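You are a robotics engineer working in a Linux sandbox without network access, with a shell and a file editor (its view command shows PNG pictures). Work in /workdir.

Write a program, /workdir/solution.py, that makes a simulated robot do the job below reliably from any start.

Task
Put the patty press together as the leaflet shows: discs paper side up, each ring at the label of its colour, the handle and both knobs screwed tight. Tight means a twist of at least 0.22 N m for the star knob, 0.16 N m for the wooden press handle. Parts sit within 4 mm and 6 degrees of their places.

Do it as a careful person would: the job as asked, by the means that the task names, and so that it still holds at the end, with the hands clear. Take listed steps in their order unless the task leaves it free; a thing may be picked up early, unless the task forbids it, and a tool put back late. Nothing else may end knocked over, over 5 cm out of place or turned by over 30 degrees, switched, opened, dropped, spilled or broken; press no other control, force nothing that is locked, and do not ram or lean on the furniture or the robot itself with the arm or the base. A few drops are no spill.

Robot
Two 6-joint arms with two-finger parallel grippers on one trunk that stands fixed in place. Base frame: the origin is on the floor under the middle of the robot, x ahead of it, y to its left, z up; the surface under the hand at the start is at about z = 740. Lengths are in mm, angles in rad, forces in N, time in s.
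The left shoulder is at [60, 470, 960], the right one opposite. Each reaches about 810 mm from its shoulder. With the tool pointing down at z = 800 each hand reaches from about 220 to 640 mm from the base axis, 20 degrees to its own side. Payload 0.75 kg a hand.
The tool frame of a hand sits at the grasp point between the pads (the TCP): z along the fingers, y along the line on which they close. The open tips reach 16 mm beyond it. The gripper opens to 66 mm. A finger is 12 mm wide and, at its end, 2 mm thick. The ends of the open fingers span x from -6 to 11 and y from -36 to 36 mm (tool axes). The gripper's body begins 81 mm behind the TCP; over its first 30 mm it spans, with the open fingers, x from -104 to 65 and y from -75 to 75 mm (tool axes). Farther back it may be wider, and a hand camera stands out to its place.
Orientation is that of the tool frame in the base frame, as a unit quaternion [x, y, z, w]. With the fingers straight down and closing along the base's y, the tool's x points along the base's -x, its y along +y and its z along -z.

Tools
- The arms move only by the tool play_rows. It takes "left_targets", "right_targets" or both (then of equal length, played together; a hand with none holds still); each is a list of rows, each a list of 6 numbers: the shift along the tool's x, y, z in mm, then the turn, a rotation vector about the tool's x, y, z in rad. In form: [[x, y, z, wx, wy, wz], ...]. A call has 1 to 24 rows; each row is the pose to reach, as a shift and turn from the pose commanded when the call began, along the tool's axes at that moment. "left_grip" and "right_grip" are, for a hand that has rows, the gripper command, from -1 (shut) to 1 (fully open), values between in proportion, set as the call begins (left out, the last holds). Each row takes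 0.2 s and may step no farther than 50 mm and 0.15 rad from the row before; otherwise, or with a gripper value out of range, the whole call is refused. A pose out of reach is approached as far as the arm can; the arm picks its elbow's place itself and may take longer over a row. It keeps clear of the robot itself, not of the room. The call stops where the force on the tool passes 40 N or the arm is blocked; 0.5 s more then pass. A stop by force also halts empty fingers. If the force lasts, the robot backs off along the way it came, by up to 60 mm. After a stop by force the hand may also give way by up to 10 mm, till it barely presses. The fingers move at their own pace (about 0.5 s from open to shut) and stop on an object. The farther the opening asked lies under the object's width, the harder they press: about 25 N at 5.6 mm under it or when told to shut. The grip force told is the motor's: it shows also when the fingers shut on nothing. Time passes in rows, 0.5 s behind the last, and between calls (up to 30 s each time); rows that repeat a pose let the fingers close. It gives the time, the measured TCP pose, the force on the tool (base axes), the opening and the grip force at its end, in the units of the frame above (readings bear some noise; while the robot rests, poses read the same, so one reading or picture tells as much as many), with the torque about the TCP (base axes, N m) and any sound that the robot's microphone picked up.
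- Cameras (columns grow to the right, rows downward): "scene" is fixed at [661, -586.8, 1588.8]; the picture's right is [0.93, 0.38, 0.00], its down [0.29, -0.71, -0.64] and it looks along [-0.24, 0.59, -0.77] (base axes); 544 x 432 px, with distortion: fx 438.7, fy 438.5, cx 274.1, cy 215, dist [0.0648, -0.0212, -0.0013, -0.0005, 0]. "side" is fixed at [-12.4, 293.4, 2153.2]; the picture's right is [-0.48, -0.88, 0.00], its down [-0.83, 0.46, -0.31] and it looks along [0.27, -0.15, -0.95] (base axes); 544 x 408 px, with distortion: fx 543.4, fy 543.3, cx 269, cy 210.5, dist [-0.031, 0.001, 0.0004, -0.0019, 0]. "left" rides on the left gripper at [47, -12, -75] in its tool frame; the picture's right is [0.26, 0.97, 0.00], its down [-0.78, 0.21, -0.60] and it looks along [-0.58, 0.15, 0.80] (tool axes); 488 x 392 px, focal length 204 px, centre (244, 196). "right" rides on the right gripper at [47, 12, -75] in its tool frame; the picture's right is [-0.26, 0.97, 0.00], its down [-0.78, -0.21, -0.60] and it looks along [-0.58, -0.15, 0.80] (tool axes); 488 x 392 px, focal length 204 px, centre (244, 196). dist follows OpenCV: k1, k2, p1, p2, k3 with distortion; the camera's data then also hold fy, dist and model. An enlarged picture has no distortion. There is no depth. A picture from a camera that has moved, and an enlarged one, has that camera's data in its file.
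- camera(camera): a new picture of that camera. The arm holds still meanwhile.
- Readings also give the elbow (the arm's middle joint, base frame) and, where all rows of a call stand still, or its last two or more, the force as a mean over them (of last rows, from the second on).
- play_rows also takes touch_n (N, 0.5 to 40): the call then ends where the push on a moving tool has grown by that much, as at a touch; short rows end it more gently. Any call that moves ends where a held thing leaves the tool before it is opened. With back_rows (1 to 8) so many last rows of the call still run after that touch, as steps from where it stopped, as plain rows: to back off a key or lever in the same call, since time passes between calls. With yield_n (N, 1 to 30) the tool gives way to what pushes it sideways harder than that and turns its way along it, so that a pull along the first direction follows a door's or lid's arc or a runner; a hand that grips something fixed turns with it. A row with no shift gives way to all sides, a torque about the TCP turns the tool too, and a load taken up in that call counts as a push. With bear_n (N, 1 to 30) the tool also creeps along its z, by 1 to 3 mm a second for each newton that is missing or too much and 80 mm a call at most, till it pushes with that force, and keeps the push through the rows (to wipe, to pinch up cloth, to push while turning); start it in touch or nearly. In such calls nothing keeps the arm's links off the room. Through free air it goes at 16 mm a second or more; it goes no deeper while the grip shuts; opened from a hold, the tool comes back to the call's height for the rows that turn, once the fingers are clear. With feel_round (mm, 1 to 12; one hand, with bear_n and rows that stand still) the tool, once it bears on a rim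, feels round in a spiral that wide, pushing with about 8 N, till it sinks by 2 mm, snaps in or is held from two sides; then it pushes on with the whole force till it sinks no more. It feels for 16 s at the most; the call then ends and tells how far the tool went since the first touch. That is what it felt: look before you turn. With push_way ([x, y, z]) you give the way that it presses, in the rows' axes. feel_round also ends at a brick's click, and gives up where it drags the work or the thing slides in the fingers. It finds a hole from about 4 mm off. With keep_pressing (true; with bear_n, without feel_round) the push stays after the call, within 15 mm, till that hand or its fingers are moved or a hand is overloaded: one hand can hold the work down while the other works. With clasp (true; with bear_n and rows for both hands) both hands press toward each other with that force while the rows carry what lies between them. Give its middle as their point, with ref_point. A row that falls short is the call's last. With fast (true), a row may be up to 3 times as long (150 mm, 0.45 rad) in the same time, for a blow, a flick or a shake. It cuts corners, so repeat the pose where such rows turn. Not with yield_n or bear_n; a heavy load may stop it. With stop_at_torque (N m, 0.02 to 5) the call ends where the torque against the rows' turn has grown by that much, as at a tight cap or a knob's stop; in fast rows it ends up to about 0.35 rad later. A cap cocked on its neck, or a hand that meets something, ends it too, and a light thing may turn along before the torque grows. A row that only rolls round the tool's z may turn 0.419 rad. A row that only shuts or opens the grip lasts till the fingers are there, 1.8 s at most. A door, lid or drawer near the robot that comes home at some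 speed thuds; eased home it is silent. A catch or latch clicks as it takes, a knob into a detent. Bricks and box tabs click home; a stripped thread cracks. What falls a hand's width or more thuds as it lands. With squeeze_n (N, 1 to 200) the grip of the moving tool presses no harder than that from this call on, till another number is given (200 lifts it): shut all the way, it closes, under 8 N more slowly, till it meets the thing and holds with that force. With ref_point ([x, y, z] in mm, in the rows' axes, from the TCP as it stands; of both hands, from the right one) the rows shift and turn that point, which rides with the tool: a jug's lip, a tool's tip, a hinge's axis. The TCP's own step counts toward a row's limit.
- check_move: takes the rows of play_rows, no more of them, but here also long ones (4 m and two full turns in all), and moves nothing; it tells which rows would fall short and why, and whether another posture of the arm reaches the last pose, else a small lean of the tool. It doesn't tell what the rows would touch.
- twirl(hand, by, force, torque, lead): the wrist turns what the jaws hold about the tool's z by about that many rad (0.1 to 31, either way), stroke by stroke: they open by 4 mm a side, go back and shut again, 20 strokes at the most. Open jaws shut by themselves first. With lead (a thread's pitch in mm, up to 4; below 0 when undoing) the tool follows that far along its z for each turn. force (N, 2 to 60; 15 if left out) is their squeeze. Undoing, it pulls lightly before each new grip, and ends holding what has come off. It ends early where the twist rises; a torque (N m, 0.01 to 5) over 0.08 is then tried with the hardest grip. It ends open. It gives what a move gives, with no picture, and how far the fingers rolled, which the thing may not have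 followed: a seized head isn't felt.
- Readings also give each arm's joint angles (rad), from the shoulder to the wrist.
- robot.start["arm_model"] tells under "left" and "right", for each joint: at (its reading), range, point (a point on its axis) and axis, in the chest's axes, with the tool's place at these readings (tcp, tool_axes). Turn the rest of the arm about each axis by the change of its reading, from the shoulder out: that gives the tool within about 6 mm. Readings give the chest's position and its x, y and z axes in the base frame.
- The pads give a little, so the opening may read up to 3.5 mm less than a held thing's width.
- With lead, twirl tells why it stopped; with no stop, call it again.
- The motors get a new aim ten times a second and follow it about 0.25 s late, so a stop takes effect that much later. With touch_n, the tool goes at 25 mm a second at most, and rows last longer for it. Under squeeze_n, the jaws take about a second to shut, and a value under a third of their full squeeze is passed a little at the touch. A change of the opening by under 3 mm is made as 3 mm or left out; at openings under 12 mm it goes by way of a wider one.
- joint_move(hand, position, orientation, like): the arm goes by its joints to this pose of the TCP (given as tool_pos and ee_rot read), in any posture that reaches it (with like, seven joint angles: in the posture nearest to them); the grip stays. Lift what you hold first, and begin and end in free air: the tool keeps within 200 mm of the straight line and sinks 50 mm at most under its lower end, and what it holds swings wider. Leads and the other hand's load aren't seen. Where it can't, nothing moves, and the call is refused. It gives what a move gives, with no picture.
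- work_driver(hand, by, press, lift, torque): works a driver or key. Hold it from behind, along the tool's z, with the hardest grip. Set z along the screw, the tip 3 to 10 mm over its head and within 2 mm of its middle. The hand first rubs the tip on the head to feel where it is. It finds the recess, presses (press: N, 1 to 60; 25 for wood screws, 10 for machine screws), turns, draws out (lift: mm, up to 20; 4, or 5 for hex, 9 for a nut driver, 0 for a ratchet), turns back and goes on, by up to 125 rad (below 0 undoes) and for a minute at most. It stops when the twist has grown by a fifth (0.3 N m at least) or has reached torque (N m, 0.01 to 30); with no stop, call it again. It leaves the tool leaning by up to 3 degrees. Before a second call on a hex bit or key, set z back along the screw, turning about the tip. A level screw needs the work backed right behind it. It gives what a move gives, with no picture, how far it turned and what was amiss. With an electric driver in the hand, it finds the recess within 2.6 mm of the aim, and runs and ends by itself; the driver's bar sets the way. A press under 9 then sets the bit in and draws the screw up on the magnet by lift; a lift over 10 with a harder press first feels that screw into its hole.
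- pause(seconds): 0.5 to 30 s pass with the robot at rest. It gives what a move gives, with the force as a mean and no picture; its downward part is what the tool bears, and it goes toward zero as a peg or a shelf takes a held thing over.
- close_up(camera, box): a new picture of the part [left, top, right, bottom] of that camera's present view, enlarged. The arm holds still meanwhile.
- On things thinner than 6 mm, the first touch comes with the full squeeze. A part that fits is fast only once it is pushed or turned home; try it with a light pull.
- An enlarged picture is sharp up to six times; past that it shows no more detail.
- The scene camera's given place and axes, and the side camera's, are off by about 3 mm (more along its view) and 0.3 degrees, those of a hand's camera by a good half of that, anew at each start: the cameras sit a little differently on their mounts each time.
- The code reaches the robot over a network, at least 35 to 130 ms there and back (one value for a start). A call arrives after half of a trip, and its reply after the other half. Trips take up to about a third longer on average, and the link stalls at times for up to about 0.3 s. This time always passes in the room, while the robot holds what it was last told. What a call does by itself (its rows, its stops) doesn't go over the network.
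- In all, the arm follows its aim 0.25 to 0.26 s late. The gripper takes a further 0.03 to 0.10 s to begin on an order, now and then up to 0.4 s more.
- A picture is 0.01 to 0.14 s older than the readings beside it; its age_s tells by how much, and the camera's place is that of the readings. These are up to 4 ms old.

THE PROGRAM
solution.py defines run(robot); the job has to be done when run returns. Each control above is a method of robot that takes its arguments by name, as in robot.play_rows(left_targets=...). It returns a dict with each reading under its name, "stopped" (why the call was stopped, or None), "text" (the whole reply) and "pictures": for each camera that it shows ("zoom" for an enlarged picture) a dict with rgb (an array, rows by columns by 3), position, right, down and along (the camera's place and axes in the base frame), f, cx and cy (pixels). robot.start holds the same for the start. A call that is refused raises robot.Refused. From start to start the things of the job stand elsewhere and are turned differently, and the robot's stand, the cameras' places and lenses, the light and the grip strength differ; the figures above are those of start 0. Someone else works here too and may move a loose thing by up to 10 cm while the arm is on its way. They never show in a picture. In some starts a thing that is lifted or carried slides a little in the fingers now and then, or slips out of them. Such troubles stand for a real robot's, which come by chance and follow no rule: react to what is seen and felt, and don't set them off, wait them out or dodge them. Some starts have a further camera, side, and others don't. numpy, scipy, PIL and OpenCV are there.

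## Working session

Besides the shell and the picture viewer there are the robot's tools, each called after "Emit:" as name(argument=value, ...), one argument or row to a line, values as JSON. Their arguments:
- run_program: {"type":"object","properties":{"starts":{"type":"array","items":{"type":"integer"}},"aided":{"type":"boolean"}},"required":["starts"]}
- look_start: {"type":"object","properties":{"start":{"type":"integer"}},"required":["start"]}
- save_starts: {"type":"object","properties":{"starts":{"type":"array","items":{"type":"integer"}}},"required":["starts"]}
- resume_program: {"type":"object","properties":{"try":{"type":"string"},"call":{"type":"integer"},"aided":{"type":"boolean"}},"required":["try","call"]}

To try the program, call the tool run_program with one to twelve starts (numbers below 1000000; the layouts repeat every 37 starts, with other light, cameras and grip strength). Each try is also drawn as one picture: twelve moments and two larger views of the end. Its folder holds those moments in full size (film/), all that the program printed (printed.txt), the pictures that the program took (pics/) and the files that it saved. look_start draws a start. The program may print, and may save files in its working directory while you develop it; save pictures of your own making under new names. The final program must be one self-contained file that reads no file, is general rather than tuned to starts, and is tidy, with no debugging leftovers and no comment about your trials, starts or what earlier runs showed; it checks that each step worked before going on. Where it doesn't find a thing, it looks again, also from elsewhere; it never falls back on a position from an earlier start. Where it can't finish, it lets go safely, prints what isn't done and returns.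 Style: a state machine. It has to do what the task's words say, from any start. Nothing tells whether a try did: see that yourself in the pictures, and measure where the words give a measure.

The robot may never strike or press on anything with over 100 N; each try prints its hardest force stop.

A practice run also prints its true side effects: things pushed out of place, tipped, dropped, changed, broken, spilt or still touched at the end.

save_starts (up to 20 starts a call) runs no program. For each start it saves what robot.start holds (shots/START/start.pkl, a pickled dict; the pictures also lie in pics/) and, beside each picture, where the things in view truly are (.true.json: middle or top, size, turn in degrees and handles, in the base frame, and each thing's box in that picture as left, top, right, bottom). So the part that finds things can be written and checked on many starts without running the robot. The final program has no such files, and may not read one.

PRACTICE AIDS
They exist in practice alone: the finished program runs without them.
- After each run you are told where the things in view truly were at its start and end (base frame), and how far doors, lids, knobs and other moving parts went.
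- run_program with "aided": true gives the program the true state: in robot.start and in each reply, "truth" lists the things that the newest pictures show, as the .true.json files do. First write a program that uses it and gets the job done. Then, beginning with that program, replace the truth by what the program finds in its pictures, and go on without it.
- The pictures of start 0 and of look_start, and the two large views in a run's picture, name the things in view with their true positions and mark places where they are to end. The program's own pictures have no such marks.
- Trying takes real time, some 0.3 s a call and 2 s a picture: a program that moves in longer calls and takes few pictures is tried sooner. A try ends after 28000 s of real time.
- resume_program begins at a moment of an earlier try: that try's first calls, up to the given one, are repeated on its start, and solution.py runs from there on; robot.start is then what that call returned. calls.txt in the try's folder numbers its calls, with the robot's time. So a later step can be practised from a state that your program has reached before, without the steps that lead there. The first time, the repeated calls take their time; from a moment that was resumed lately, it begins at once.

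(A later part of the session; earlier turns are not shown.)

```bash
cd /workdir && cat src/g_find.py src/h_world.py
```

```text
# ---------------------------------------------------------------------------
# Finding things in pictures
# ---------------------------------------------------------------------------

class Chart:
    """The directions of a picture's edges, laid flat on a level plane."""

    def __init__(self, picture, height, coarse=1.0):
        eye = picture.place[:3, 3]
        self.cell = coarse * (eye[2] - height) / 190
        reach = 1.7 * (eye[2] - height)
        self.origin = np.maximum(eye[:2] - reach, REGION[0])
        xs, ys = map(np.arange, self.origin, np.minimum(eye[:2] + reach, REGION[1]), [self.cell] * 2)
        pixels = picture.project(np.stack(np.broadcast_arrays(xs, ys[:, None], height), -1))
        flat = picture.sample(pixels, cv2.GaussianBlur(picture.smooth, (0, 0), 0.4 * coarse))
        dx, dy = (cv2.Sobel(flat, cv2.CV_32F, *d, scale=0.125) for d in ((1, 0), (0, 1)))
        share = picture.shows(pixels, 2) / ((dx * dx + dy * dy).sum(2) + 25)
        self.fields = [cv2.GaussianBlur((f.sum(2) * share).astype(np.float32), (0, 0), 0.6)
                       for f in (dx * dx - dy * dy, 2 * dx * dy)]

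    def match(self, points, tangents):
        """How well edge points, given from a middle, fit at each cell."""
        cells = np.round(points[:, :2] / self.cell).astype(int)
        half = np.abs(cells).max(0)
        angle = 2 * np.arctan2(tangents[:, 0], -tangents[:, 1])
        score = 0
        for field, part in zip(self.fields, (np.cos(angle), np.sin(angle))):
            kernel = np.zeros(2 * half[::-1] + 1, np.float32)
            np.add.at(kernel, tuple((cells + half).T[::-1]), part / len(cells))
            score = score + cv2.filter2D(field, -1, kernel, borderType=cv2.BORDER_CONSTANT)
        return score


chart_of = functools.lru_cache(maxsize=12)(Chart)


def guesses(picture, shape, rest, yaws, height, most, coarse, least):
    """Poses, rest shifted and turned by one of yaws, at which the edges near a height seem to be in the picture."""
    eye = apply(inv(rest), rest[:3, 3] + 3000 * UP)
    rows = shape.edges(eye)
    rows = rows[~shape.hides(rows[:, :3], eye) & (np.abs(apply(rest, rows[:, :3])[:, 2] - height) < 5)]
    chart = chart_of(picture, height, coarse)
    poses = [upright((0, 0, 0), yaw) @ rest for yaw in yaws]
    scores = np.array([chart.match(apply(T, rows[:, :3]), rows[:, 3:6] @ T[:3, :3].T) for T in poses])
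    best = scores.max(0)
    window = np.ones((2 * round(8 / chart.cell) + 1,) * 2)
    peaks = sorted(np.argwhere((best > least) & (best >= cv2.dilate(best, window))), key=lambda p: -best[tuple(p)])
    return [shifted(poses[scores[:, row, column].argmax()], (*(chart.origin + chart.cell * np.array([column, row])), 0))
            for row, column in peaks[:most]]


def search(pictures, shape, prior, others, reach, yaws=(0.0,), starts=None):
    """The best fit within about reach pixels of the unenlarged picture; the prior may be off by any of yaws."""
    spun = [prior.T @ upright((0, 0, 0), yaw) for yaw in yaws]
    starts = [prior.T] + sweep(pictures[0], shape, starts or spun, reach * pictures[0].f / WIDE_F, others, 3 + len(yaws) // 2)
    return max((refine(pictures, shape, Fit(min(spun, key=lambda P: apart(P, T)[1]), prior.spread), T, others, 8.0)
                for T in starts), key=lambda fit: fit.count)


def colours_in(picture, pixels):
    """Brightness, warmth and greenness against the table's, for an array of rows of pixels."""
    red, green, blue = np.log((picture.sample(pixels) + 4) / picture.table).transpose(2, 0, 1)
    return np.stack([(red + green + blue) / 3, red - blue, green - (red + blue) / 2], -1)


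def colours_at(picture, points, shape, T):
    """The colours at a shape's points, as far as they are in view."""
    pixels = picture.project(apply(T, points[~shape.hides(points, apply(inv(T), picture.place[:3, 3]))]))
    pixels = pixels[picture.shows(pixels)]
    return colours_in(picture, pixels[None])[0] if len(pixels) else np.full((1, 3), np.nan)


def is_table(colours):
    return (np.abs(colours) < (0.55, 0.13, 0.07)).all(-1)


class Leaflet:
    """The leaflet on its stand, found by votes for its pale margin."""

    SHAPE, SLANT = leaflet_shape(), pose((0, 0, TABLE + 5), rot(29.6 * DEG * EY))
    FRONT = Shape().box((-4, -220, 0), (-4, 220, 305)).skin(4.0)
    SKIN = np.vstack([FRONT, apply(inv(SLANT) @ upright((294, 0, 0), math.pi) @ SLANT, FRONT)])
    PLACES = np.stack(np.meshgrid(np.arange(440, 800, 8.0), np.arange(-360, 261, 12.0), 0.0), -1).reshape(-1, 3)
    YAWS = np.arange(-21, 22, 3) * DEG

    def __init__(self):
        self.votes, self.pictures, self.T = np.zeros((len(self.YAWS), len(self.PLACES))), [], None

    def take_in(self, picture):
        red, _, blue = np.log(picture.smooth + 4).transpose(2, 0, 1)
        pale = 2 * red - blue
        rows = self.SHAPE.edges(None)[::3]
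        for votes, yaw in zip(self.votes, self.YAWS):
            inner, outer = (picture.project(apply(upright((0, 0, 0), yaw) @ self.SLANT, rows[:, :3] + step * rows[:, 6:9])
                                            + self.PLACES[:, None]) for step in (-7, 9))
            rise = np.clip(picture.sample(inner, pale) - picture.sample(outer, pale), -0.35, 0.35)
            votes += (rise * (picture.shows(inner) & picture.shows(outer))).sum(1)
        self.pictures.append(picture)
        yaw, place = np.unravel_index(self.votes.argmax(), self.votes.shape)
        T = upright(self.PLACES[place], self.YAWS[yaw]) @ self.SLANT
        fit = refine(self.pictures, self.SHAPE, Fit(T, scatter(8, 2, 0.015, 0.04)))
        self.T = fit.T if self.votes.max() > 17 else None


class Ground:
    """The outline of the blue table top."""

    CELL = 6.0
    POINTS = np.stack(np.meshgrid(*map(np.arange, *REGION, (CELL, CELL)), TABLE, indexing="ij"), -1)[:, :, 0]

    def __init__(self):
        self.blue, self.outline = np.zeros(self.POINTS.shape[:2], np.uint8), None

    def take_in(self, picture):
        eye, pixels = picture.place[:3, 3], picture.project(self.POINTS)
        near = norm(self.POINTS - eye, axis=-1) < 1.9 * (eye[2] - TABLE)
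        self.blue |= near & picture.shows(pixels) & is_table(colours_in(picture, pixels))
        _, labels, stats, _ = cv2.connectedComponentsWithStats(cv2.morphologyEx(self.blue, cv2.MORPH_OPEN, np.ones((4, 4))))
        areas = np.r_[0, stats[1:, cv2.CC_STAT_AREA]]
        points = self.POINTS[areas[labels] > areas.max() / 6]
        if len(points):
            self.outline = cv2.convexHull(points[:, :2].astype(np.float32))[:, 0]

    def depth(self, point):
        """How far a point lies within the table's edge."""
        return cv2.pointPolygonTest(self.outline, (float(point[0]), float(point[1])), True)

# ---------------------------------------------------------------------------
# What is known of the table
# ---------------------------------------------------------------------------

@dataclass(eq=False)
class Thing:
    """A loose part."""
    kind: Kind
    T: np.ndarray
    merit: float = 1.0          # how well it was seen
    home: np.ndarray = None     # for a part that lies askew on the press, its former pose on the table

    @property
    def middle(self):
        return apply(self.T, (0, 0, self.kind.height / 2))

    @property
    def stands(self):
        return self.T[2, 2] > 0.9

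    @property
    def table_pose(self):
        return resting(self) if self.home is None else self.home

    def overlaps(self, other):
        a, b = (thing.T @ pose((0, 0, thing.kind.height / 2)) for thing in (self, other))
        spines = [apply(T, np.linspace(-140, 140, 29)[:, None] * EX * (thing.kind is BAR))[:, :2]
                  for T, thing in ((a, self), (b, other))]
        return norm(spines[0][:, None] - spines[1], axis=2).min() < max(0.8 * (self.kind.radius + other.kind.radius), 22)


def lying(kind):
    """The pose of a part on its side at the origin, for those that can lie."""
    rise = 8.5 * DEG if kind is HANDLE else 0.0
    height = 16.3 if kind is HANDLE else kind.radius
    return pose((0, 0, TABLE + height), rot((math.pi / 2 - rise) * EY)) @ pose((0, 0, -kind.height / 2))


def resting(thing):
    """The nearest pose in which a part rests."""
    kind, T = thing.kind, thing.T
    if thing.home is not None:
        return T
    if thing.stands:
        return upright((*T[:2, 3], TABLE), heading(T[:, 0]))
    return upright((*thing.middle[:2], 0), heading(T[:, 2])) @ lying(kind)


def rests(kind, fallen):
    """Ways in which a part may be met with: pose, turns about the vertical, height of its plainest edges."""
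    yaws = {BAR: np.arange(0, 180, 3) * DEG, KNOB: KNOB.yaws}.get(kind, (0.0,))
    standing = (pose((0, 0, TABLE)), yaws, TABLE + kind.rim)
    on_side = (lying(kind), np.arange(0, 360 if kind is HANDLE else 180, 15) * DEG, TABLE + kind.radius)
    if kind is HANDLE:
        return [on_side, standing]
    return [standing, on_side] if fallen and kind in (SLEEVE, SPRING) else [standing]


def on_table(picture, thing):
    """Whether the picture has the part's colour on it and the bare table round it."""
    kind, T = thing.kind, thing.T
    colour = np.median(colours_at(picture, kind.skin, kind.shape, T), axis=0)
    if not all(low < value < high for value, (low, high) in zip(colour, kind.looks)):
        return False
    shadow = apply(T, kind.skin)[:, :2]
    ways = np.array([level(angle)[:2] for angle in np.arange(0, 360, 10) * DEG])
    fringe = np.c_[shadow[(shadow @ ways.T).argmax(0)] + 7 * ways, np.full(len(ways), TABLE)]
    if kind is BAR:
        fringe = apply(T, [(x, y, 0) for x in range(-150, 151, 15) for y in (-24, 24)])
    return is_table(colours_at(picture, apply(inv(T), fringe), kind.shape, T)).mean() > 0.42


def sightings(picture, kinds, fallen):
    """The parts of these kinds that a wide picture shows on the table, best first."""
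    found = []
    for kind in kinds:
        coarse = 2.0 if kind is BAR else 1.0
        for rest, yaws, height in rests(kind, fallen):
            starts = guesses(picture, kind.far, rest, yaws, height, 30, coarse, 0.2)
            for T in [T for T in starts if on_table(picture, Thing(kind, T))][:6]:
                fit = refine([picture], kind.far, Fit(T, scatter(3, 2, 0.01, 0.08)), None, (), 4 * coarse)
                sharp = picture.f / norm(fit.T[:3, 3] - picture.place[:3, 3])
                thing = Thing(kind, fit.T, fit.support ** 3 * fit.shown * math.sqrt(sharp))
                if fit.support > 0.75 and fit.shown > 0.5 and on_table(picture, thing):
                    found.append(thing)
    return sorted(found, key=lambda thing: -thing.merit)


@dataclass(eq=False)
class Slot:
    """A place in the press. Heights are those of the part's foot over the plate."""
    name: str
    kind: Kind
    x: float
    entry: float            # where the part first meets what takes it
    seat: float             # where it ends
    twist: float = 0.0      # N m from which it is tight, if it is screwed
    height: float = None    # where the part is; None while the place is empty
    aside: tuple = (0, 0)   # how far the place lies from its middle, for the play of the bar
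    tight: bool = False

    @property
    def filled(self):
        return self.height is not None

    @property
    def done(self):
        return self.filled and (self.tight or not self.twist)


def leaflet_steps():
    pins = [(f"at the {colour} label", x) for colour, x in LABEL_X.items()]
    posts = [("on the red side's post", -POST_X), ("on the green side's post", POST_X)]
    return ([Slot("disc " + where, DISC, x, PIN_TOP, 0) for where, x in pins]
            + [Slot(kind.name, kind, LABEL_X[colour], 9, 0) for colour, kind in RINGS.items()]
            + [Slot("follower " + where, FOLLOWER, x, 26, 9) for where, x in pins]
            + [Slot("sleeve " + where, SLEEVE, x, POST_TOP, 0) for where, x in posts]
            + [Slot("bar", BAR, 0, POST_TOP, 46), Slot("handle", HANDLE, 0, 70, 58, 0.16)]
            + [Slot("spring " + where, SPRING, x, POST_TOP, 58) for where, x in posts]
            + [Slot("knob " + where, KNOB, x, POST_TOP, 88, 0.22) for where, x in posts])


class Room:
    """A map of how high things stand, in several copies that are widened by growing margins."""

    CELL, MARGINS = 2.0, np.array([2, 4, 8, 14, 22])
    STAND_FRONT, STAND_TOP, NEIGHBOURS = 184.0, 840.0, 105.0

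    def __init__(self, clouds, outline):
        self.size = ((REGION[1] - REGION[0]) / self.CELL).astype(int)
        heights = np.full(self.size, TABLE, np.float32)
        points = np.vstack(clouds)
        np.maximum.at(heights, self.cells(points), points[:, 2])
        x, y = (low + self.CELL * np.arange(count) for low, count in zip(REGION[0], self.size))
        heights[x < self.STAND_FRONT] = self.STAND_TOP
        heights[:, (y < outline[:, 1].min() - self.NEIGHBOURS) | (y > outline[:, 1].max() + self.NEIGHBOURS)] = TABLE + 130
        self.maps = np.array([cv2.dilate(heights, cv2.getStructuringElement(cv2.MORPH_ELLIPSE, (m + 1, m + 1)))
                              for m in self.MARGINS.tolist()])

    def cells(self, points):
        return tuple(np.clip(np.round((points[:, :2] - REGION[0]) / self.CELL).astype(int), 0, self.size - 1).T)

    def clearance(self, points, upward=1.0):
        """The widest margin that all points keep: sideways, and by the share `upward` also above things."""
        rows, columns = self.cells(points)
        free = (points[:, 2] >= self.maps[:, rows, columns] + upward * self.MARGINS[:, None]).all(1)
        return int((self.MARGINS * free).max())


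class Sight(Enum):
    SEEN = auto()
    HIDDEN = auto()     # too little of the thing's place is in view
    MISSED = auto()     # the place is in view, but the thing isn't


class World:
    def __init__(self, calibration):
        self.calibration, self.leaflet, self.ground = calibration, Leaflet(), Ground()
        self.things, self.slots, self.has_base = [], leaflet_steps(), False

    def place_of(self, slot, height=None):
        return self.calibration.base @ pose(np.r_[slot.aside, slot.seat if height is None else height] + slot.x * EX)

    def assembled(self, without=None):
        return [(slot.kind, self.place_of(slot, slot.height)) for slot in self.slots
                if slot.filled and slot is not without]

    def occluders(self, without=None):
        return [(POSTS, self.calibration.base, -0.3)] + [(kind.shape, T, 1.0) for kind, T in self.assembled(without)]

    def wanted(self):
        """The kinds of the parts that aren't in the press yet, one entry for each part."""
        return [slot.kind for slot in self.slots if not slot.filled]

    def missing(self):
        wanted = self.wanted()
        return [kind for kind in dict.fromkeys(wanted) if sum(t.kind is kind for t in self.things) < wanted.count(kind)]

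    def room(self, without=None):
        solids = [(BASE, self.calibration.base)] + self.assembled(without)
        solids += [(thing.kind, thing.T) for thing in self.things if thing is not without]
        return Room([apply(T, kind.skin) for kind, T in solids] + [apply(self.leaflet.T, Leaflet.SKIN)],
                    self.ground.outline)

    def find_base(self, hand, picture):
        """Looks for the base all over a wide picture; True if it is found."""
        fits, back, yaws = [], inv(self.calibration.base), np.arange(0, 360, 4) * DEG
        for guess in guesses(picture, BASE.shape, pose((0, 0, TABLE + PLATE)), yaws, TABLE + PLATE, 8, 2.2, 0.15):
            for T in (guess, guess @ upright((0, -16, 0), math.pi)):
                others = [(shape, T @ back @ place, margin) for shape, place, margin in self.occluders()]
                prior = self.calibration.expect(hand, T, scatter(8, 0.2, 0.001, 0.06))
                fits.append(refine([picture], BASE.shape, prior, None, others, 10))
        best = max(fits, key=lambda fit: fit.support * fit.count, default=None)
        if best is None or best.support < 0.72 or best.count < 100:
            return False
        self.calibration.put_base(best.T, 10, 0.05)
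        self.has_base = True
        return self.track_base(hand, [picture]) is Sight.SEEN

    def track_base(self, hand, pictures, others=()):
        """Corrects the calibration by the base, if the pictures show it near where it is expected."""
        prior = self.calibration.expect(hand, self.calibration.base, scatter(0.01, 0.2, 0.001, 0.0001), True)
        others, camera = self.occluders() + list(others), pictures[0].place
        if np.trace(prior.spread[3:, 3:]) > 0.03 ** 2:
            starts = [turned(prior.T, roll * DEG * camera[:3, 2], camera[:3, 3]) for roll in (-6, -3, 0, 3, 6)]
            fit, least = search(pictures, BASE.shape, prior, others, 30, starts=starts), 50
        else:
            fit, least = search(pictures, BASE.shape, prior, others, 10), 20
        if fit.support < (0.7 if fit.count > 80 else 0.88) or fit.count < least:
            return Sight.MISSED if fit.count > 100 * fit.support else Sight.HIDDEN
        self.calibration.learn(hand, prior, fit, True)
        for picture in pictures:
            hand.placed(picture)
        return Sight.SEEN

    def track_stud(self, hand, pictures, others):
        """Measures where the bar holds its stud, for the handle."""
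        bar, handle = (slot for slot in self.slots if slot.kind in (BAR, HANDLE))
        prior = self.calibration.expect(hand, self.place_of(bar), scatter(0.7, 0.3, 0.003, 0.005), True)
        fit = search(pictures, BAR.shape, prior, self.occluders(bar) + others, 5)
        if fit.support > 0.75 and fit.count > 40:
            T = self.calibration.learn(hand, prior, fit, True)
            bar.aside = handle.aside = np.clip(apply(inv(self.calibration.base), T[:3, 3])[:2], -2, 2)

    def find_on_press(self, hand, slot):
        """The pose of a slot's part, if an enlarged picture shows it in or near its place."""
        kind, others = slot.kind, self.occluders(slot)
        heights = np.linspace(slot.seat, slot.entry, 2 + int(slot.entry - slot.seat) // 14)
        places = [self.place_of(slot, height) for height in heights]
        picture = hand.placed(hand.look_at(np.vstack([apply(inv(hand.T) @ T, kind.skin) for T in places]), 45))
        fits = [search([picture], kind.shape, Fit(T, scatter(1.5, 3, 0.02, 0.3)), others, 6, kind.yaws) for T in places]
        best = max(fits, key=lambda fit: fit.support)
        tilts = np.array([(0, 0, 0), (1, 0, 0), (-1, 0, 0), (0, 1, 0), (0, -1, 0)]) * (0.06 if kind is BAR else 0.2)
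        for T in sweep(picture, kind.shape, [T @ pose(R=rot(tilt)) for T in places for tilt in tilts],
                       40 * picture.f / WIDE_F, others, 8):
            fit = search([picture], kind.shape, Fit(T, scatter(4, 6, 0.15, 0.3)), others, 4, kind.yaws)
            if fit.support > best.support + 0.08 and fit.count > 50:
                best = fit
        return best.T if best.support > kind.sure and best.count > 25 else None

    def height_in(self, slot, T):
        """The height at which a part at T sits in a slot; None if it doesn't."""
        off = inv(self.place_of(slot)) @ T
        highest = slot.entry - slot.seat - 1 if slot.twist else 3.2
        if norm(off[:2, 3]) > 3.2 or off[2, 3] > highest or off[2, 2] < math.cos(5.5 * DEG):
            return None
        return slot.seat + max(0.0, off[2, 3]) * (slot.twist > 0)

    def mask(self, picture):
        """Masks the press and the leaflet."""
        base = self.calibration.base
        picture.cover(apply(base, BASE.skin[BASE.skin[:, 2] <= 0]))
        for sign in (-1, 1):
            picture.cover(apply(base, [(sign * POST_X + x, y, z) for x in (-6, 6) for y in (-6, 6) for z in (0, POST_TOP)]))
        for kind, T in self.assembled():
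            picture.cover(apply(T, kind.skin))
        if self.leaflet.T is not None:
            picture.cover(apply(self.leaflet.T, Leaflet.SHAPE.edges(None)[:, :3]))

    def scan(self, hand, picture, fallen=False):
        """Brings the list of loose parts up to date with a wide picture that the hand has just taken."""
        self.mask(picture)
        self.things = [thing for thing in self.things if not is_gone(picture, thing)]
        seen, met = sightings(picture, dict.fromkeys(self.wanted()), fallen), []
        for new in seen:
            if any(new.overlaps(thing) for thing in met):
                continue
            met.append(new)
            known = [thing for thing in self.things if thing.overlaps(new)]
            if len(known) == 1 and known[0].kind is new.kind and known[0].stands == new.stands:
                if new.merit > 0.8 * known[0].merit or norm(new.middle - known[0].middle) > 15:
                    known[0].T, known[0].merit = resting(new), new.merit
                continue
            new = confirmed(hand, new, [rival for rival in seen if rival.overlaps(new)])
            if new is not None:
                self.things = [thing for thing in self.things if not thing.overlaps(new)] + [new]


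def is_gone(picture, thing):
    """Whether a picture has the bare table where a part was."""
    if picture.shows(picture.project(apply(thing.T, thing.kind.skin))).mean() < 0.8:
        return False
    colours = colours_at(picture, thing.kind.skin, thing.kind.shape, thing.T)
    return (is_table(colours) & (colours[:, 0] > -0.35)).mean() > 0.85


def confirmed(hand, thing, rivals):
    """The one of some overlapping sightings that an enlarged picture bears out, if any."""
    picture = hand.look_closely(thing.kind, thing.T)
    fits = [(search([picture], rival.kind.shape, Fit(rival.T, scatter(4, 3, 0.015, 0.15)), (), 4, rival.kind.yaws),
             rival) for rival in rivals[:4]]
    fit, best = max(fits, key=lambda pair: pair[0].support * pair[0].shown ** 0.5 / pair[1].kind.sure)
    if fit.support < (0.85 if best.kind is BAR else best.kind.sure):
        return None
    return Thing(best.kind, resting(Thing(best.kind, fit.T)), best.merit)


def find_slid(picture, kind, held, others):
    """The best fit of a part that may have slid and swung between the pads; all in tool axes."""
    pad, sliding = np.array([2.0, 0, 9]), np.diag(np.square([4, 0.5, 4, 0.02, 0.12, 0.02]))
    swung = [turned(held, angle * DEG * EY, pad) for angle in range(-40, 41, 8)]
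    starts = [shifted(T, depth * UP) for T in swung for depth in (-5, 0, 6)]
    fits = [refine([picture], kind.shape, Fit(T, sliding), None, others, 10)
            for T in sweep(picture, kind.shape, starts, 18 * picture.f / WIDE_F, others, 6)]
    return max(fits, key=lambda fit: fit.count, default=Fit(held, sliding))
```

```bash
cd /workdir && cat src/i_plan.py; cat exp/spy.py
```

```text
# ---------------------------------------------------------------------------
# Planning: which hand takes a part, how it leans, and where the part is set down between
# ---------------------------------------------------------------------------

LEANS = (0, 8, 16, 23, 30, 36, 42, 48, 53, 58, 70, 82, 95, 110, 122, -15, -30, -40, -55, -70, -82, -95, -110, -122)
SPIN = 15 * DEG
RELAY_COST = 3.0


def pad_of(kind):
    """The point of the tool that comes to lie on a part's axis."""
    depth = {DISC: 3.5, BAR: 4.0}.get(kind, 8.0)
    return np.array([3.4 - 0.2 * depth, 0, 15.7 - depth])


def grasp(kind, lean):
    """The tool's pose on a part, in the part's axes; lean is in degrees."""
    R, pad = pointing(0, lean * DEG), pad_of(kind)
    tips = (np.array([(-1.6, 0, 15.7), (8.3, 0, 15.7)]) - pad) @ R[2]
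    return pose(max(kind.grip, kind.floor + 1.5 - tips.min()) * UP - R @ pad, R)


def opening(kind):
    return min(OPEN, kind.width + 18)


@functools.cache
def fingers(kind):
    return finger_skin(opening(kind))


@dataclass
class Way:
    """A pose of a hand on a part."""
    hand: Hand
    lean: float
    tool: np.ndarray
    cost: float


def cost_of(hand, kind, tool, room, lift):
    """How awkward a pose of the tool is, and that pose raised by lift; infinite if it won't do."""
    if tool[2, 2] > -0.5:
        return math.inf
    postures = [hand.angles_for(T) for T in (tool, shifted(tool, lift * UP))]
    slack = min(map(hand.link.slack, postures))
    if slack < 0:
        return math.inf
    body, tips = room.clearance(apply(tool, GRIPPER_BODY)), room.clearance(apply(tool, fingers(kind)), 0)
    if body < 4 or tips < 2:
        return math.inf
    lean, (_, _, _, twist, _, roll) = math.acos(-tool[2, 2]), np.abs(postures[0])
    return (10 * max(0, 0.3 - slack) + 60 * max(0, 0.12 - slack) + 8 / body + 5 / tips - 0.6
            + 1.6 * lean ** 2 + 0.3 * twist + 0.1 * roll ** 2)


def spins_for(kind, T, free):
    """Turns about a part's axis from which it may be held; free, where the part's own turn is still open."""
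    if T[2, 2] < 0.7:
        down = heading(-T[2, :3])
        return np.array([down, down + math.pi])
    if kind is BAR:
        return np.r_[3:10, 15:22] * SPIN
    if kind is KNOB and not free:
        return np.arange(6) * 60 * DEG
    return np.arange(24) * SPIN - heading(T[:, 0])


def costs_round(hand, kind, T, lean, spins, room, lift):
    tools = [T @ upright((0, 0, 0), spin) @ grasp(kind, lean) for spin in spins]
    return tools, np.array([cost_of(hand, kind, tool, room, lift) for tool in tools])


def ways(hands, kind, T, room, free=False, lift=45.0, turning=False, only=None):
    """The best way to hold a part at T for each hold; if turning, with room to turn it clockwise.

    A hold is what stays while the part is carried: the hand, its lean and, for the bar, its turn about the stud.
    """
    found, spins = {}, spins_for(kind, T, free)
    for hand in hands:
        if norm(T[:3, 3] - hand.link.shoulder) > 810:
            continue
        for lean in LEANS:
            if (only is not None and not any(hold[:2] == (hand, lean) for hold in only)) or (
                    T[2, 2] > 0.95 and abs(lean) > 60):
                continue
            tools, costs = costs_round(hand, kind, T, lean, spins, room, lift)
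            if turning:
                costs = np.max([np.roll(costs, k) for k in range(4)], axis=0)
            for k in np.argsort(costs)[:np.isfinite(costs).sum()]:
                hold = hand, lean, round(spins[k] / SPIN) % 12 if kind is BAR else 0
                found.setdefault(hold, Way(hand, lean, tools[k], costs[k] + 1.5 * hand.failures[lean]))
    return found


@dataclass
class Move:
    """A pick and a put; spot is the part's pose on the table, or None if it goes into the press."""
    pick: Way = None
    put: Way = None
    spot: np.ndarray = None
    cost: float = math.inf


def joined(picks, puts, spot=None):
    moves = [Move(way, puts[key], spot, way.cost + puts[key].cost) for key, way in picks.items() if key in puts]
    return min(moves, key=lambda move: move.cost, default=Move())


def free_spots(world, room, kind, reachers):
    """Points of the table with room for a part, the roomy ones that are handy for two hands first."""
    low, high = world.ground.outline.min(0), world.ground.outline.max(0)
    rim = np.array([level(angle) for angle in np.arange(0, 2 * math.pi, 0.15)])
    spots = []
    for x in np.arange(low[0], high[0], 10.0):
        for y in np.arange(low[1], high[1], 10.0):
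            spot = np.array([x, y, TABLE])
            reach = [norm(spot - hand.link.shoulder) for hand in reachers]
            if max(reach) < 760 and world.ground.depth(spot) > kind.radius / 2 + 18 and room.clearance(spot[None], 0) >= 22:
                margin = room.clearance(spot + max(kind.radius, 22) * rim, 0)
                if margin >= 4:
                    spots.append((sum(max(0, r - 560) ** 2 for r in reach) + 1e5 / margin
                                  + 20 * norm(spot - world.calibration.base[:3, 3]), x, y))
    kept = []
    for _, x, y in sorted(spots):
        if all(math.hypot(x - other[0], y - other[1]) > 35 for other in kept):
            kept.append(np.array([x, y, 0]))
    return kept


def plan_move(world, hands, thing, slot):
    """The next move that brings a part to its slot: straight there, or by way of the table."""
    kind, room, place = thing.kind, world.room(thing), world.place_of(slot)
    picks = ways(hands, kind, thing.T, room)
    puts = ways(hands, kind, place, room, True, slot.entry - slot.seat + 30, slot.twist > 0)
    best = joined(picks, puts)
    if not picks or not puts or kind is BAR:
        return best
    cheapest = [min(found.values(), key=lambda way: way.cost) for found in (picks, puts)]
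    least = sum(way.cost for way in cheapest) + RELAY_COST
    spots = free_spots(world, room, kind, [way.hand for way in cheapest]) if best.cost > least else []
    for count, spot in enumerate(spots[:30]):
        if count >= 6 and np.isfinite(best.cost):
            break
        T = pose(spot + TABLE * UP)
        there = ways(hands, kind, T, room, True, only={*picks, *puts})
        move = joined(picks, there, T)
        move.cost += joined(there, puts).cost + RELAY_COST
        best = min(best, move, key=lambda m: m.cost)
    return best if np.isfinite(best.cost) or thing.stands else plan_turn(hands, kind, picks, spots, room)


def plan_turn(hands, kind, picks, spots, room):
    """A move that lays a lying part down anew, so that it can be stood up from there."""
    best = Move()
    for count, spot in enumerate(spots[:30]):
        if count >= 3 and np.isfinite(best.cost):
            break
        standing = ways(hands, kind, pose(spot + TABLE * UP), room, True)
        for yaw in np.arange(0, 360, 30) * DEG:
            T = upright(spot, yaw) @ lying(kind)
            there = ways(hands, kind, T, room, only={*picks, *standing})
            move = joined(picks, there, T)
            move.cost += joined(there, standing).cost
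            best = min(best, move, key=lambda m: m.cost)
    return best


def plan_return(world, thing, pick):
    """The move that takes a held part back to where it last rested on the table."""
    if thing.home is None:
        return Move(pick, pick, thing.table_pose)
    if thing.kind is BAR:
        return Move(pick, Way(pick.hand, pick.lean, thing.home @ inv(thing.T) @ pick.tool, 0), thing.home)
    for way in ways([pick.hand], thing.kind, thing.home, world.room(), True, only={(pick.hand, pick.lean)}).values():
        return Move(pick, way, thing.home)
    raise Trouble(f"there is no place to put the {thing.kind.name} down")


@dataclass
class Strokes:
    """How a hand screws a part down: from the turn `first` about the part, by span at a time."""
    hand: Hand
    lean: float = 0.0
    first: float = 0.0
    span: float = 0.0
    cost: float = math.inf


def plan_strokes(hand, kind, T, room):
    spins, best = np.arange(0, 2 * math.pi - 0.01, SPIN), Strokes(hand)
    for lean in [lean for lean in LEANS if 0 <= lean <= 50]:
        tools, costs = costs_round(hand, kind, upright(T[:3, 3]), lean, spins, room, 5.0)
        rolls = [hand.angles_for(tool)[5] for tool in tools]
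        for first in range(len(spins)):
            worst = costs[first]
            for count in range(1, 17):
                worst = max(worst, costs[first - count])
                if not np.isfinite(worst) or abs(rolls[first - count] - rolls[first - count + 1]) > 1:
                    break
                cost = worst + 20 / count + 1.5 * hand.failures[lean]
                if count >= (6 if kind is KNOB else 4) and cost < best.cost:
                    best = Strokes(hand, lean, spins[first], count * SPIN, cost)
    return best


def viewpoints(hand, point, room, distance=190.0):
    """Poses from which the hand's camera has a clear view of a point, the handiest first."""
    found = []
    for lean in (0, 15, 30, 45):
        for turn in (0, -0.6, 0.6, -1.2, 1.2):
            R = pointing(heading(point - hand.link.shoulder) + turn, lean * DEG)
            tool = pose(point - R @ (hand.mount[:3, 3] + distance * np.array([-0.25, 0, 0.97])), R)
            gripper = apply(tool, np.vstack([GRIPPER_BODY, finger_skin(OPEN)]))
            if hand.link.slack(hand.angles_for(tool)) > 0.14 and room.clearance(gripper) >= 14:
                found.append((lean + 25 * abs(turn), tool))
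    return [tool for _, tool in sorted(found, key=lambda f: f[0])]


def regrasp(kind, T, way):
    """The grasp with a way's lean on a part at T that is turned most like the way's."""
    tools = [T @ upright((0, 0, 0), spin) @ grasp(kind, way.lean) for spin in spins_for(kind, T, False)]
    return min(tools, key=lambda tool: apart(tool, way.tool)[1])


def hover_over(tool, room, points, height=65.0):
    """A pose straight over a tool's pose, and one beside that from which the camera looks down on it."""
    back = max(0.0, -tool[2, 0] - 0.25) * 1.4 * height * level(heading(tool[:, 2]))
    for up in np.arange(height, height + 130, 10):
        over, beside = shifted(tool, up * UP), shifted(tool, up * UP - back)
        if room.clearance(apply(beside, points)) >= 8:
            return over, beside
    return (shifted(tool, height * UP),) * 2


def route(hand, target, room, points):
    """Postures that take the hand to target with points (tool axes) well over all that stands between."""
    start, best, widest = hand.T, None, 2
    for draw_in in (0, 120):
        for height in np.arange(min(start[2, 3], target[2, 3]), 1100, 20):
            stops = [shifted(T, max(0, height - T[2, 3]) * UP) for T in (start, target)]
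            if draw_in:
                middle = hand.pose_at(np.mean([hand.angles_for(T) for T in stops], axis=0))
                stops.insert(1, shifted(middle, draw_in * level(heading(hand.link.shoulder - middle[:3, 3]))))
            if min(hand.link.slack(hand.angles_for(T)) for T in stops) < -0.02:
                continue
            margin = 22
            for q in (q for pair in zip(stops, stops[1:]) for q in hand.arc(*pair, 14.0)):
                cloud = apply(hand.pose_at(q), points)
                margin = min(margin, room.clearance(cloud) if cloud[:, 2].min() > TABLE + 50 else 0)
                if margin <= widest:
                    break
            if margin > widest:
                best, widest = stops, margin
            if widest >= 14:
                break
        if widest >= 14:
            break
    if best is None:
        raise Trouble("there is no clear way for the " + hand.side + " hand")
    return (hand.line(start, best[0]) + [q for pair in zip(best, best[1:]) for q in hand.arc(*pair)]
            + hand.line(best[-1], target))


# ===== development only =====
import pickle, time, traceback, sys
np.set_printoptions(precision=1, suppress=True, linewidth=200)
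PICS=[]; NOTES=open('notes.txt','w'); FITS=[]
def note(*a):
    print(*a,file=NOTES,flush=True)
class Spy:
    def __init__(s,robot): s.robot=robot; s.start=robot.start; s.Refused=robot.Refused; s.truth=robot.start.get('truth'); s.hands={}; s.tag=''; s.n=0; s.clock=0
    def __getattr__(s,name):
        f=getattr(s.robot,name)
        def call(**kw):
            if time.time()-T0>CAP: raise Cap()
            s.n+=1; r=f(**kw); s.clock=r.get('clock',s.clock)
            if name in('camera','close_up'):
                s.truth=r.get('truth'); h=s.hands.get(kw['camera']); d=dict(list(r['pictures'].values())[0]); d['rgb']=cv2.imencode('.jpg',d['rgb'],[1,97,cv2.IMWRITE_JPEG_SAMPLING_FACTOR,cv2.IMWRITE_JPEG_SAMPLING_FACTOR_444])[1]
                PICS.append(dict(n=s.n,tag=s.tag,cam=kw['camera'],data=d,truth=s.truth,**(dict(T=h.T,q=h.q,mount=h.mount,width=h.width,base=h.calibration.base) if h else {})))
            else:
                if r.get('stopped'): note('   STOP',s.n,r['stopped'])
                for l in r['text'].split('\n'):
                    if 'ound' in l or 'heard' in l: note('   SOUND',s.n,l[-200:])
            return r
        return call
_picture=Hand.picture
def picture(s,data):
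    p=_picture(s,data); p.index=len(PICS)-1; return p
Hand.picture=picture
MOVES=[]
_send=Hand.send
def send(s,commands,width=None,**o):
    m=dict(n=SPY.n,side=s.side,c0=s.command,q0=s.q,commands=np.array(commands),tag=SPY.tag,by=sys._getframe(1).f_code.co_name,by2=sys._getframe(2).f_code.co_name,load=JOB.held is not None and JOB.thing.kind.name); MOVES.append(m)
    try: _send(s,commands,width,**o)
    finally: m.update(q=s.q,F=s.force,M=s.torque,width=s.width,clock=SPY.clock)
Hand.send=send
_anchor=Hand.anchor
def anchor(s,command):
    m=dict(n=SPY.n,side=s.side,c0=s.command,q0=s.q,commands=np.array([command]),tag=SPY.tag,by='anchor',by2=sys._getframe(2).f_code.co_name,sense=s.sense.copy()); MOVES.append(m)
    try: _anchor(s,command)
    finally: m.update(q=s.q,F=s.force,M=s.torque,width=s.width,clock=SPY.clock)
Hand.anchor=anchor
CAP=8400; T0=time.time()
class Cap(Exception): pass
KINDS=[DISC,*RINGS.values(),FOLLOWER,SLEEVE,BAR,HANDLE,SPRING,KNOB,BASE]
def true_of(kind,T):
    c=[t for t in (SPY.truth or []) if all(w in t['name'].split() for w in kind.name.split())]
    m=apply(T,(0,-8,43) if kind is BASE else (0,0,kind.height/2))
    if not c: return ''
    t=min(c,key=lambda t:norm(np.array(t['centre'])-m)); return 'err %s tilt %s'%(m-t['centre'],t['tilt'])
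_search=search
def search(pictures,shape,prior,others,reach,yaws=(0.0,),starts=None):
    f=_search(pictures,shape,prior,others,reach,yaws,starts); k=[k for k in KINDS if k.shape is shape][0]
    names=[([q.name for q in KINDS if q.shape is o[0]][0],o[1],o[2]) for o in others if o[0] is not POSTS]
    FITS.append(dict(pics=[(p.index,p.place.copy()) for p in pictures],kind=k.name,prior=(prior.T,prior.spread),T=f.T,others=names,support=f.support,starts=starts,reach=reach,by=sys._getframe(1).f_code.co_name))
    note('   fit%d'%(len(FITS)-1),sys._getframe(1).f_code.co_name,k.name,'sup %.2f n %d'%(f.support,f.count),change(prior.T,f.T)*[1,1,1,57,57,57]); return f
def wrapm(cls,name,after):
    f=getattr(cls,name)
    def g(s,*a,**k):
        r=f(s,*a,**k); after(s,r,*a,**k); return r
    setattr(cls,name,g)
def rel(T): return apply(inv(JOB.calibration.base),T[:3,3])
wrapm(Job,'locate',lambda s,r,kind,*a,**k:note('      at',r[:3,3],rel(r),true_of(kind,r)))
wrapm(Job,'see_held',lambda s,r,*a,**k:note('      held',s.held[:3,3],'w',s.hand.width,true_of(s.thing.kind,s.hand.T@s.held)))
wrapm(Job,'see_base',lambda s,r,*a,**k:note('      base',true_of(BASE,s.calibration.base),'' if s.held is None else '| held '+true_of(s.thing.kind,s.hand.T@s.held)))
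MM=[1,1,1,57,57,57]
def counted(name,fmt):
    f=getattr(Hand,name)
    def g(s,*a,**k):
        n=SPY.n; r=f(s,*a,**k); note('      '+name,SPY.n-n,'calls',*fmt(s,r,*a,**k)); return r
    setattr(Hand,name,g)
counted('come_down_to',lambda s,r,T:(change(s.T,T)*MM,))
STEPS=[]
wrapm(Hand,'steer',lambda s,r,T,p,*a:STEPS.append(s.miss(T,p)))
counted('lower',lambda s,r,T,p,*a,**k:(s.miss(T,p)*MM,rel(s.T@pose(p)),'' if k.get('guided') else ' '.join('%.1f'%norm(m[:2]) for m in STEPS),STEPS.clear() or ''))
counted('circle',lambda s,r,T,p,a,*b,**k:('%d'%(a/DEG),rel(s.T@pose(p)),'Mz %.2f w %.1f'%(r,s.width)))
wrapm(Job,'choose',lambda s,r:r is State.APPROACH and note('   plan',s.move.pick.hand.side,s.move.pick.lean,'%.1f %.1f'%(s.move.pick.cost,s.move.put.cost),s.thing.middle,None if s.move.spot is None else s.move.spot[:3,3]))
wrapm(Job,'survey',lambda s,r:note('   found',[(t.kind.name,*t.middle[:2].astype(int).tolist()) for t in s.world.things],'missing',[k.name for k in s.world.missing()]))
_ps=plan_strokes
def plan_strokes(*a):
    r=_ps(*a); note('   strokes',r.hand.side,r.lean,'first %d span %d cost %.1f'%(r.first/DEG,r.span/DEG,r.cost)); return r
_fs=find_slid
def find_slid(p,k,h,o):
    r=_fs(p,k,h,o); note('   slid? sup %.2f n %d'%(r.support,r.count),change(h,r.T)*MM); return r
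def dump(job):
    w=job.world; idx=lambda l,x:None if x is None else l.index(x)
    way=lambda y:y and (y.hand.side,y.lean,y.tool,y.cost)
    return dict(cal=(job.calibration.x,job.calibration.P),hands=[{k:v for k,v in vars(h).items() if k not in('robot','calibration','link','reply')} for h in job.hands],hand=job.hands.index(job.hand),
      things=[(t.kind.name,t.T,t.merit,t.home) for t in w.things],doubt=job.doubt,spent=dict(job.spent),slots=[{k:v for k,v in vars(s).items() if k in('height','tight','aside')} for s in w.slots],slot=idx(w.slots,job.slot),leaflet=w.leaflet.T,outline=w.ground.outline,held=job.held,
      thing=job.thing and (job.thing.kind.name,job.thing.T,w.things.index(job.thing) if job.thing in w.things else None),move=job.move and (way(job.move.pick),way(job.move.put),job.move.spot,job.move.cost))
def restore(job,d):
    w=job.world; K={k.name:k for k in KINDS}; H={h.side:h for h in job.hands}; job.calibration.x,job.calibration.P=d['cal']
    for h,v in zip(job.hands,d['hands']): vars(h).update(v)
    job.hand=job.hands[d['hand']]; w.things=[Thing(K[n],*r) for n,*r in d['things']]; job.doubt=d.get('doubt',False); job.spent=Counter(d.get('spent',{})); w.has_base=True; w.leaflet.T=d['leaflet']; w.ground.outline=d['outline']; job.held=d['held']
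    for s,v in zip(w.slots,d['slots']):
        if v.pop('filled',False): s.height=s.seat
        vars(s).update(v)
    job.slot=None if d['slot'] is None else w.slots[d['slot']]
    if d['thing']: job.thing=Thing(K[d['thing'][0]],d['thing'][1]) if d['thing'][2] is None else w.things[d['thing'][2]]
    if d['move']: job.move=Move(*[y and Way(H[y[0]],*y[1:]) for y in d['move'][:2]],*d['move'][2:])
SNAPS={}
def wrap_state(name):
    f=getattr(Job,name)
    def g(s):
        SPY.tag=name+' '+(s.slot.name[:12] if s.slot else ''); note('[%d] %s'%(SPY.n,SPY.tag),'t=%.0f cpu=%.0f real=%.0f'%(SPY.clock,time.process_time(),time.time()-T0))
        SNAPS.setdefault(SPY.n,pickle.dumps((name,dump(s))))
        if STOP(s,name): return State.END
        try: return f(s)
        except Trouble as e: note('   TROUBLE',e); raise
    setattr(Job,name,g)
for st in State:
    if st is not State.END: wrap_state(st.name.lower())
STOP=lambda job,name:False
RESUME=None
def run(robot):
    global SPY,JOB
    SPY=Spy(robot)
    if RESUME: SPY.start=dict(robot.start,**RESUME[1]); SPY.n=RESUME[2]
    JOB=job=Job(SPY); SPY.hands={h.side:h for h in job.hands}
    try:
        if RESUME:
            name,d=pickle.loads(RESUME[0]); restore(job,d); Job.survey=lambda s:State[name.upper()]
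        job.run()
    except Cap: print('CAP')
    except Exception: note(traceback.format_exc()); print(traceback.format_exc()[-600:])
    finally:
        pickle.dump(dict(pics=PICS,fits=FITS,snaps=SNAPS,moves=MOVES,start={k:v for k,v in SPY.start.items() if k not in('pictures','text')}),open('log.pkl','wb'))
        print('calls',SPY.n,'cpu %.0f'%time.process_time(),'done',sum(s.done for s in job.world.slots))
```

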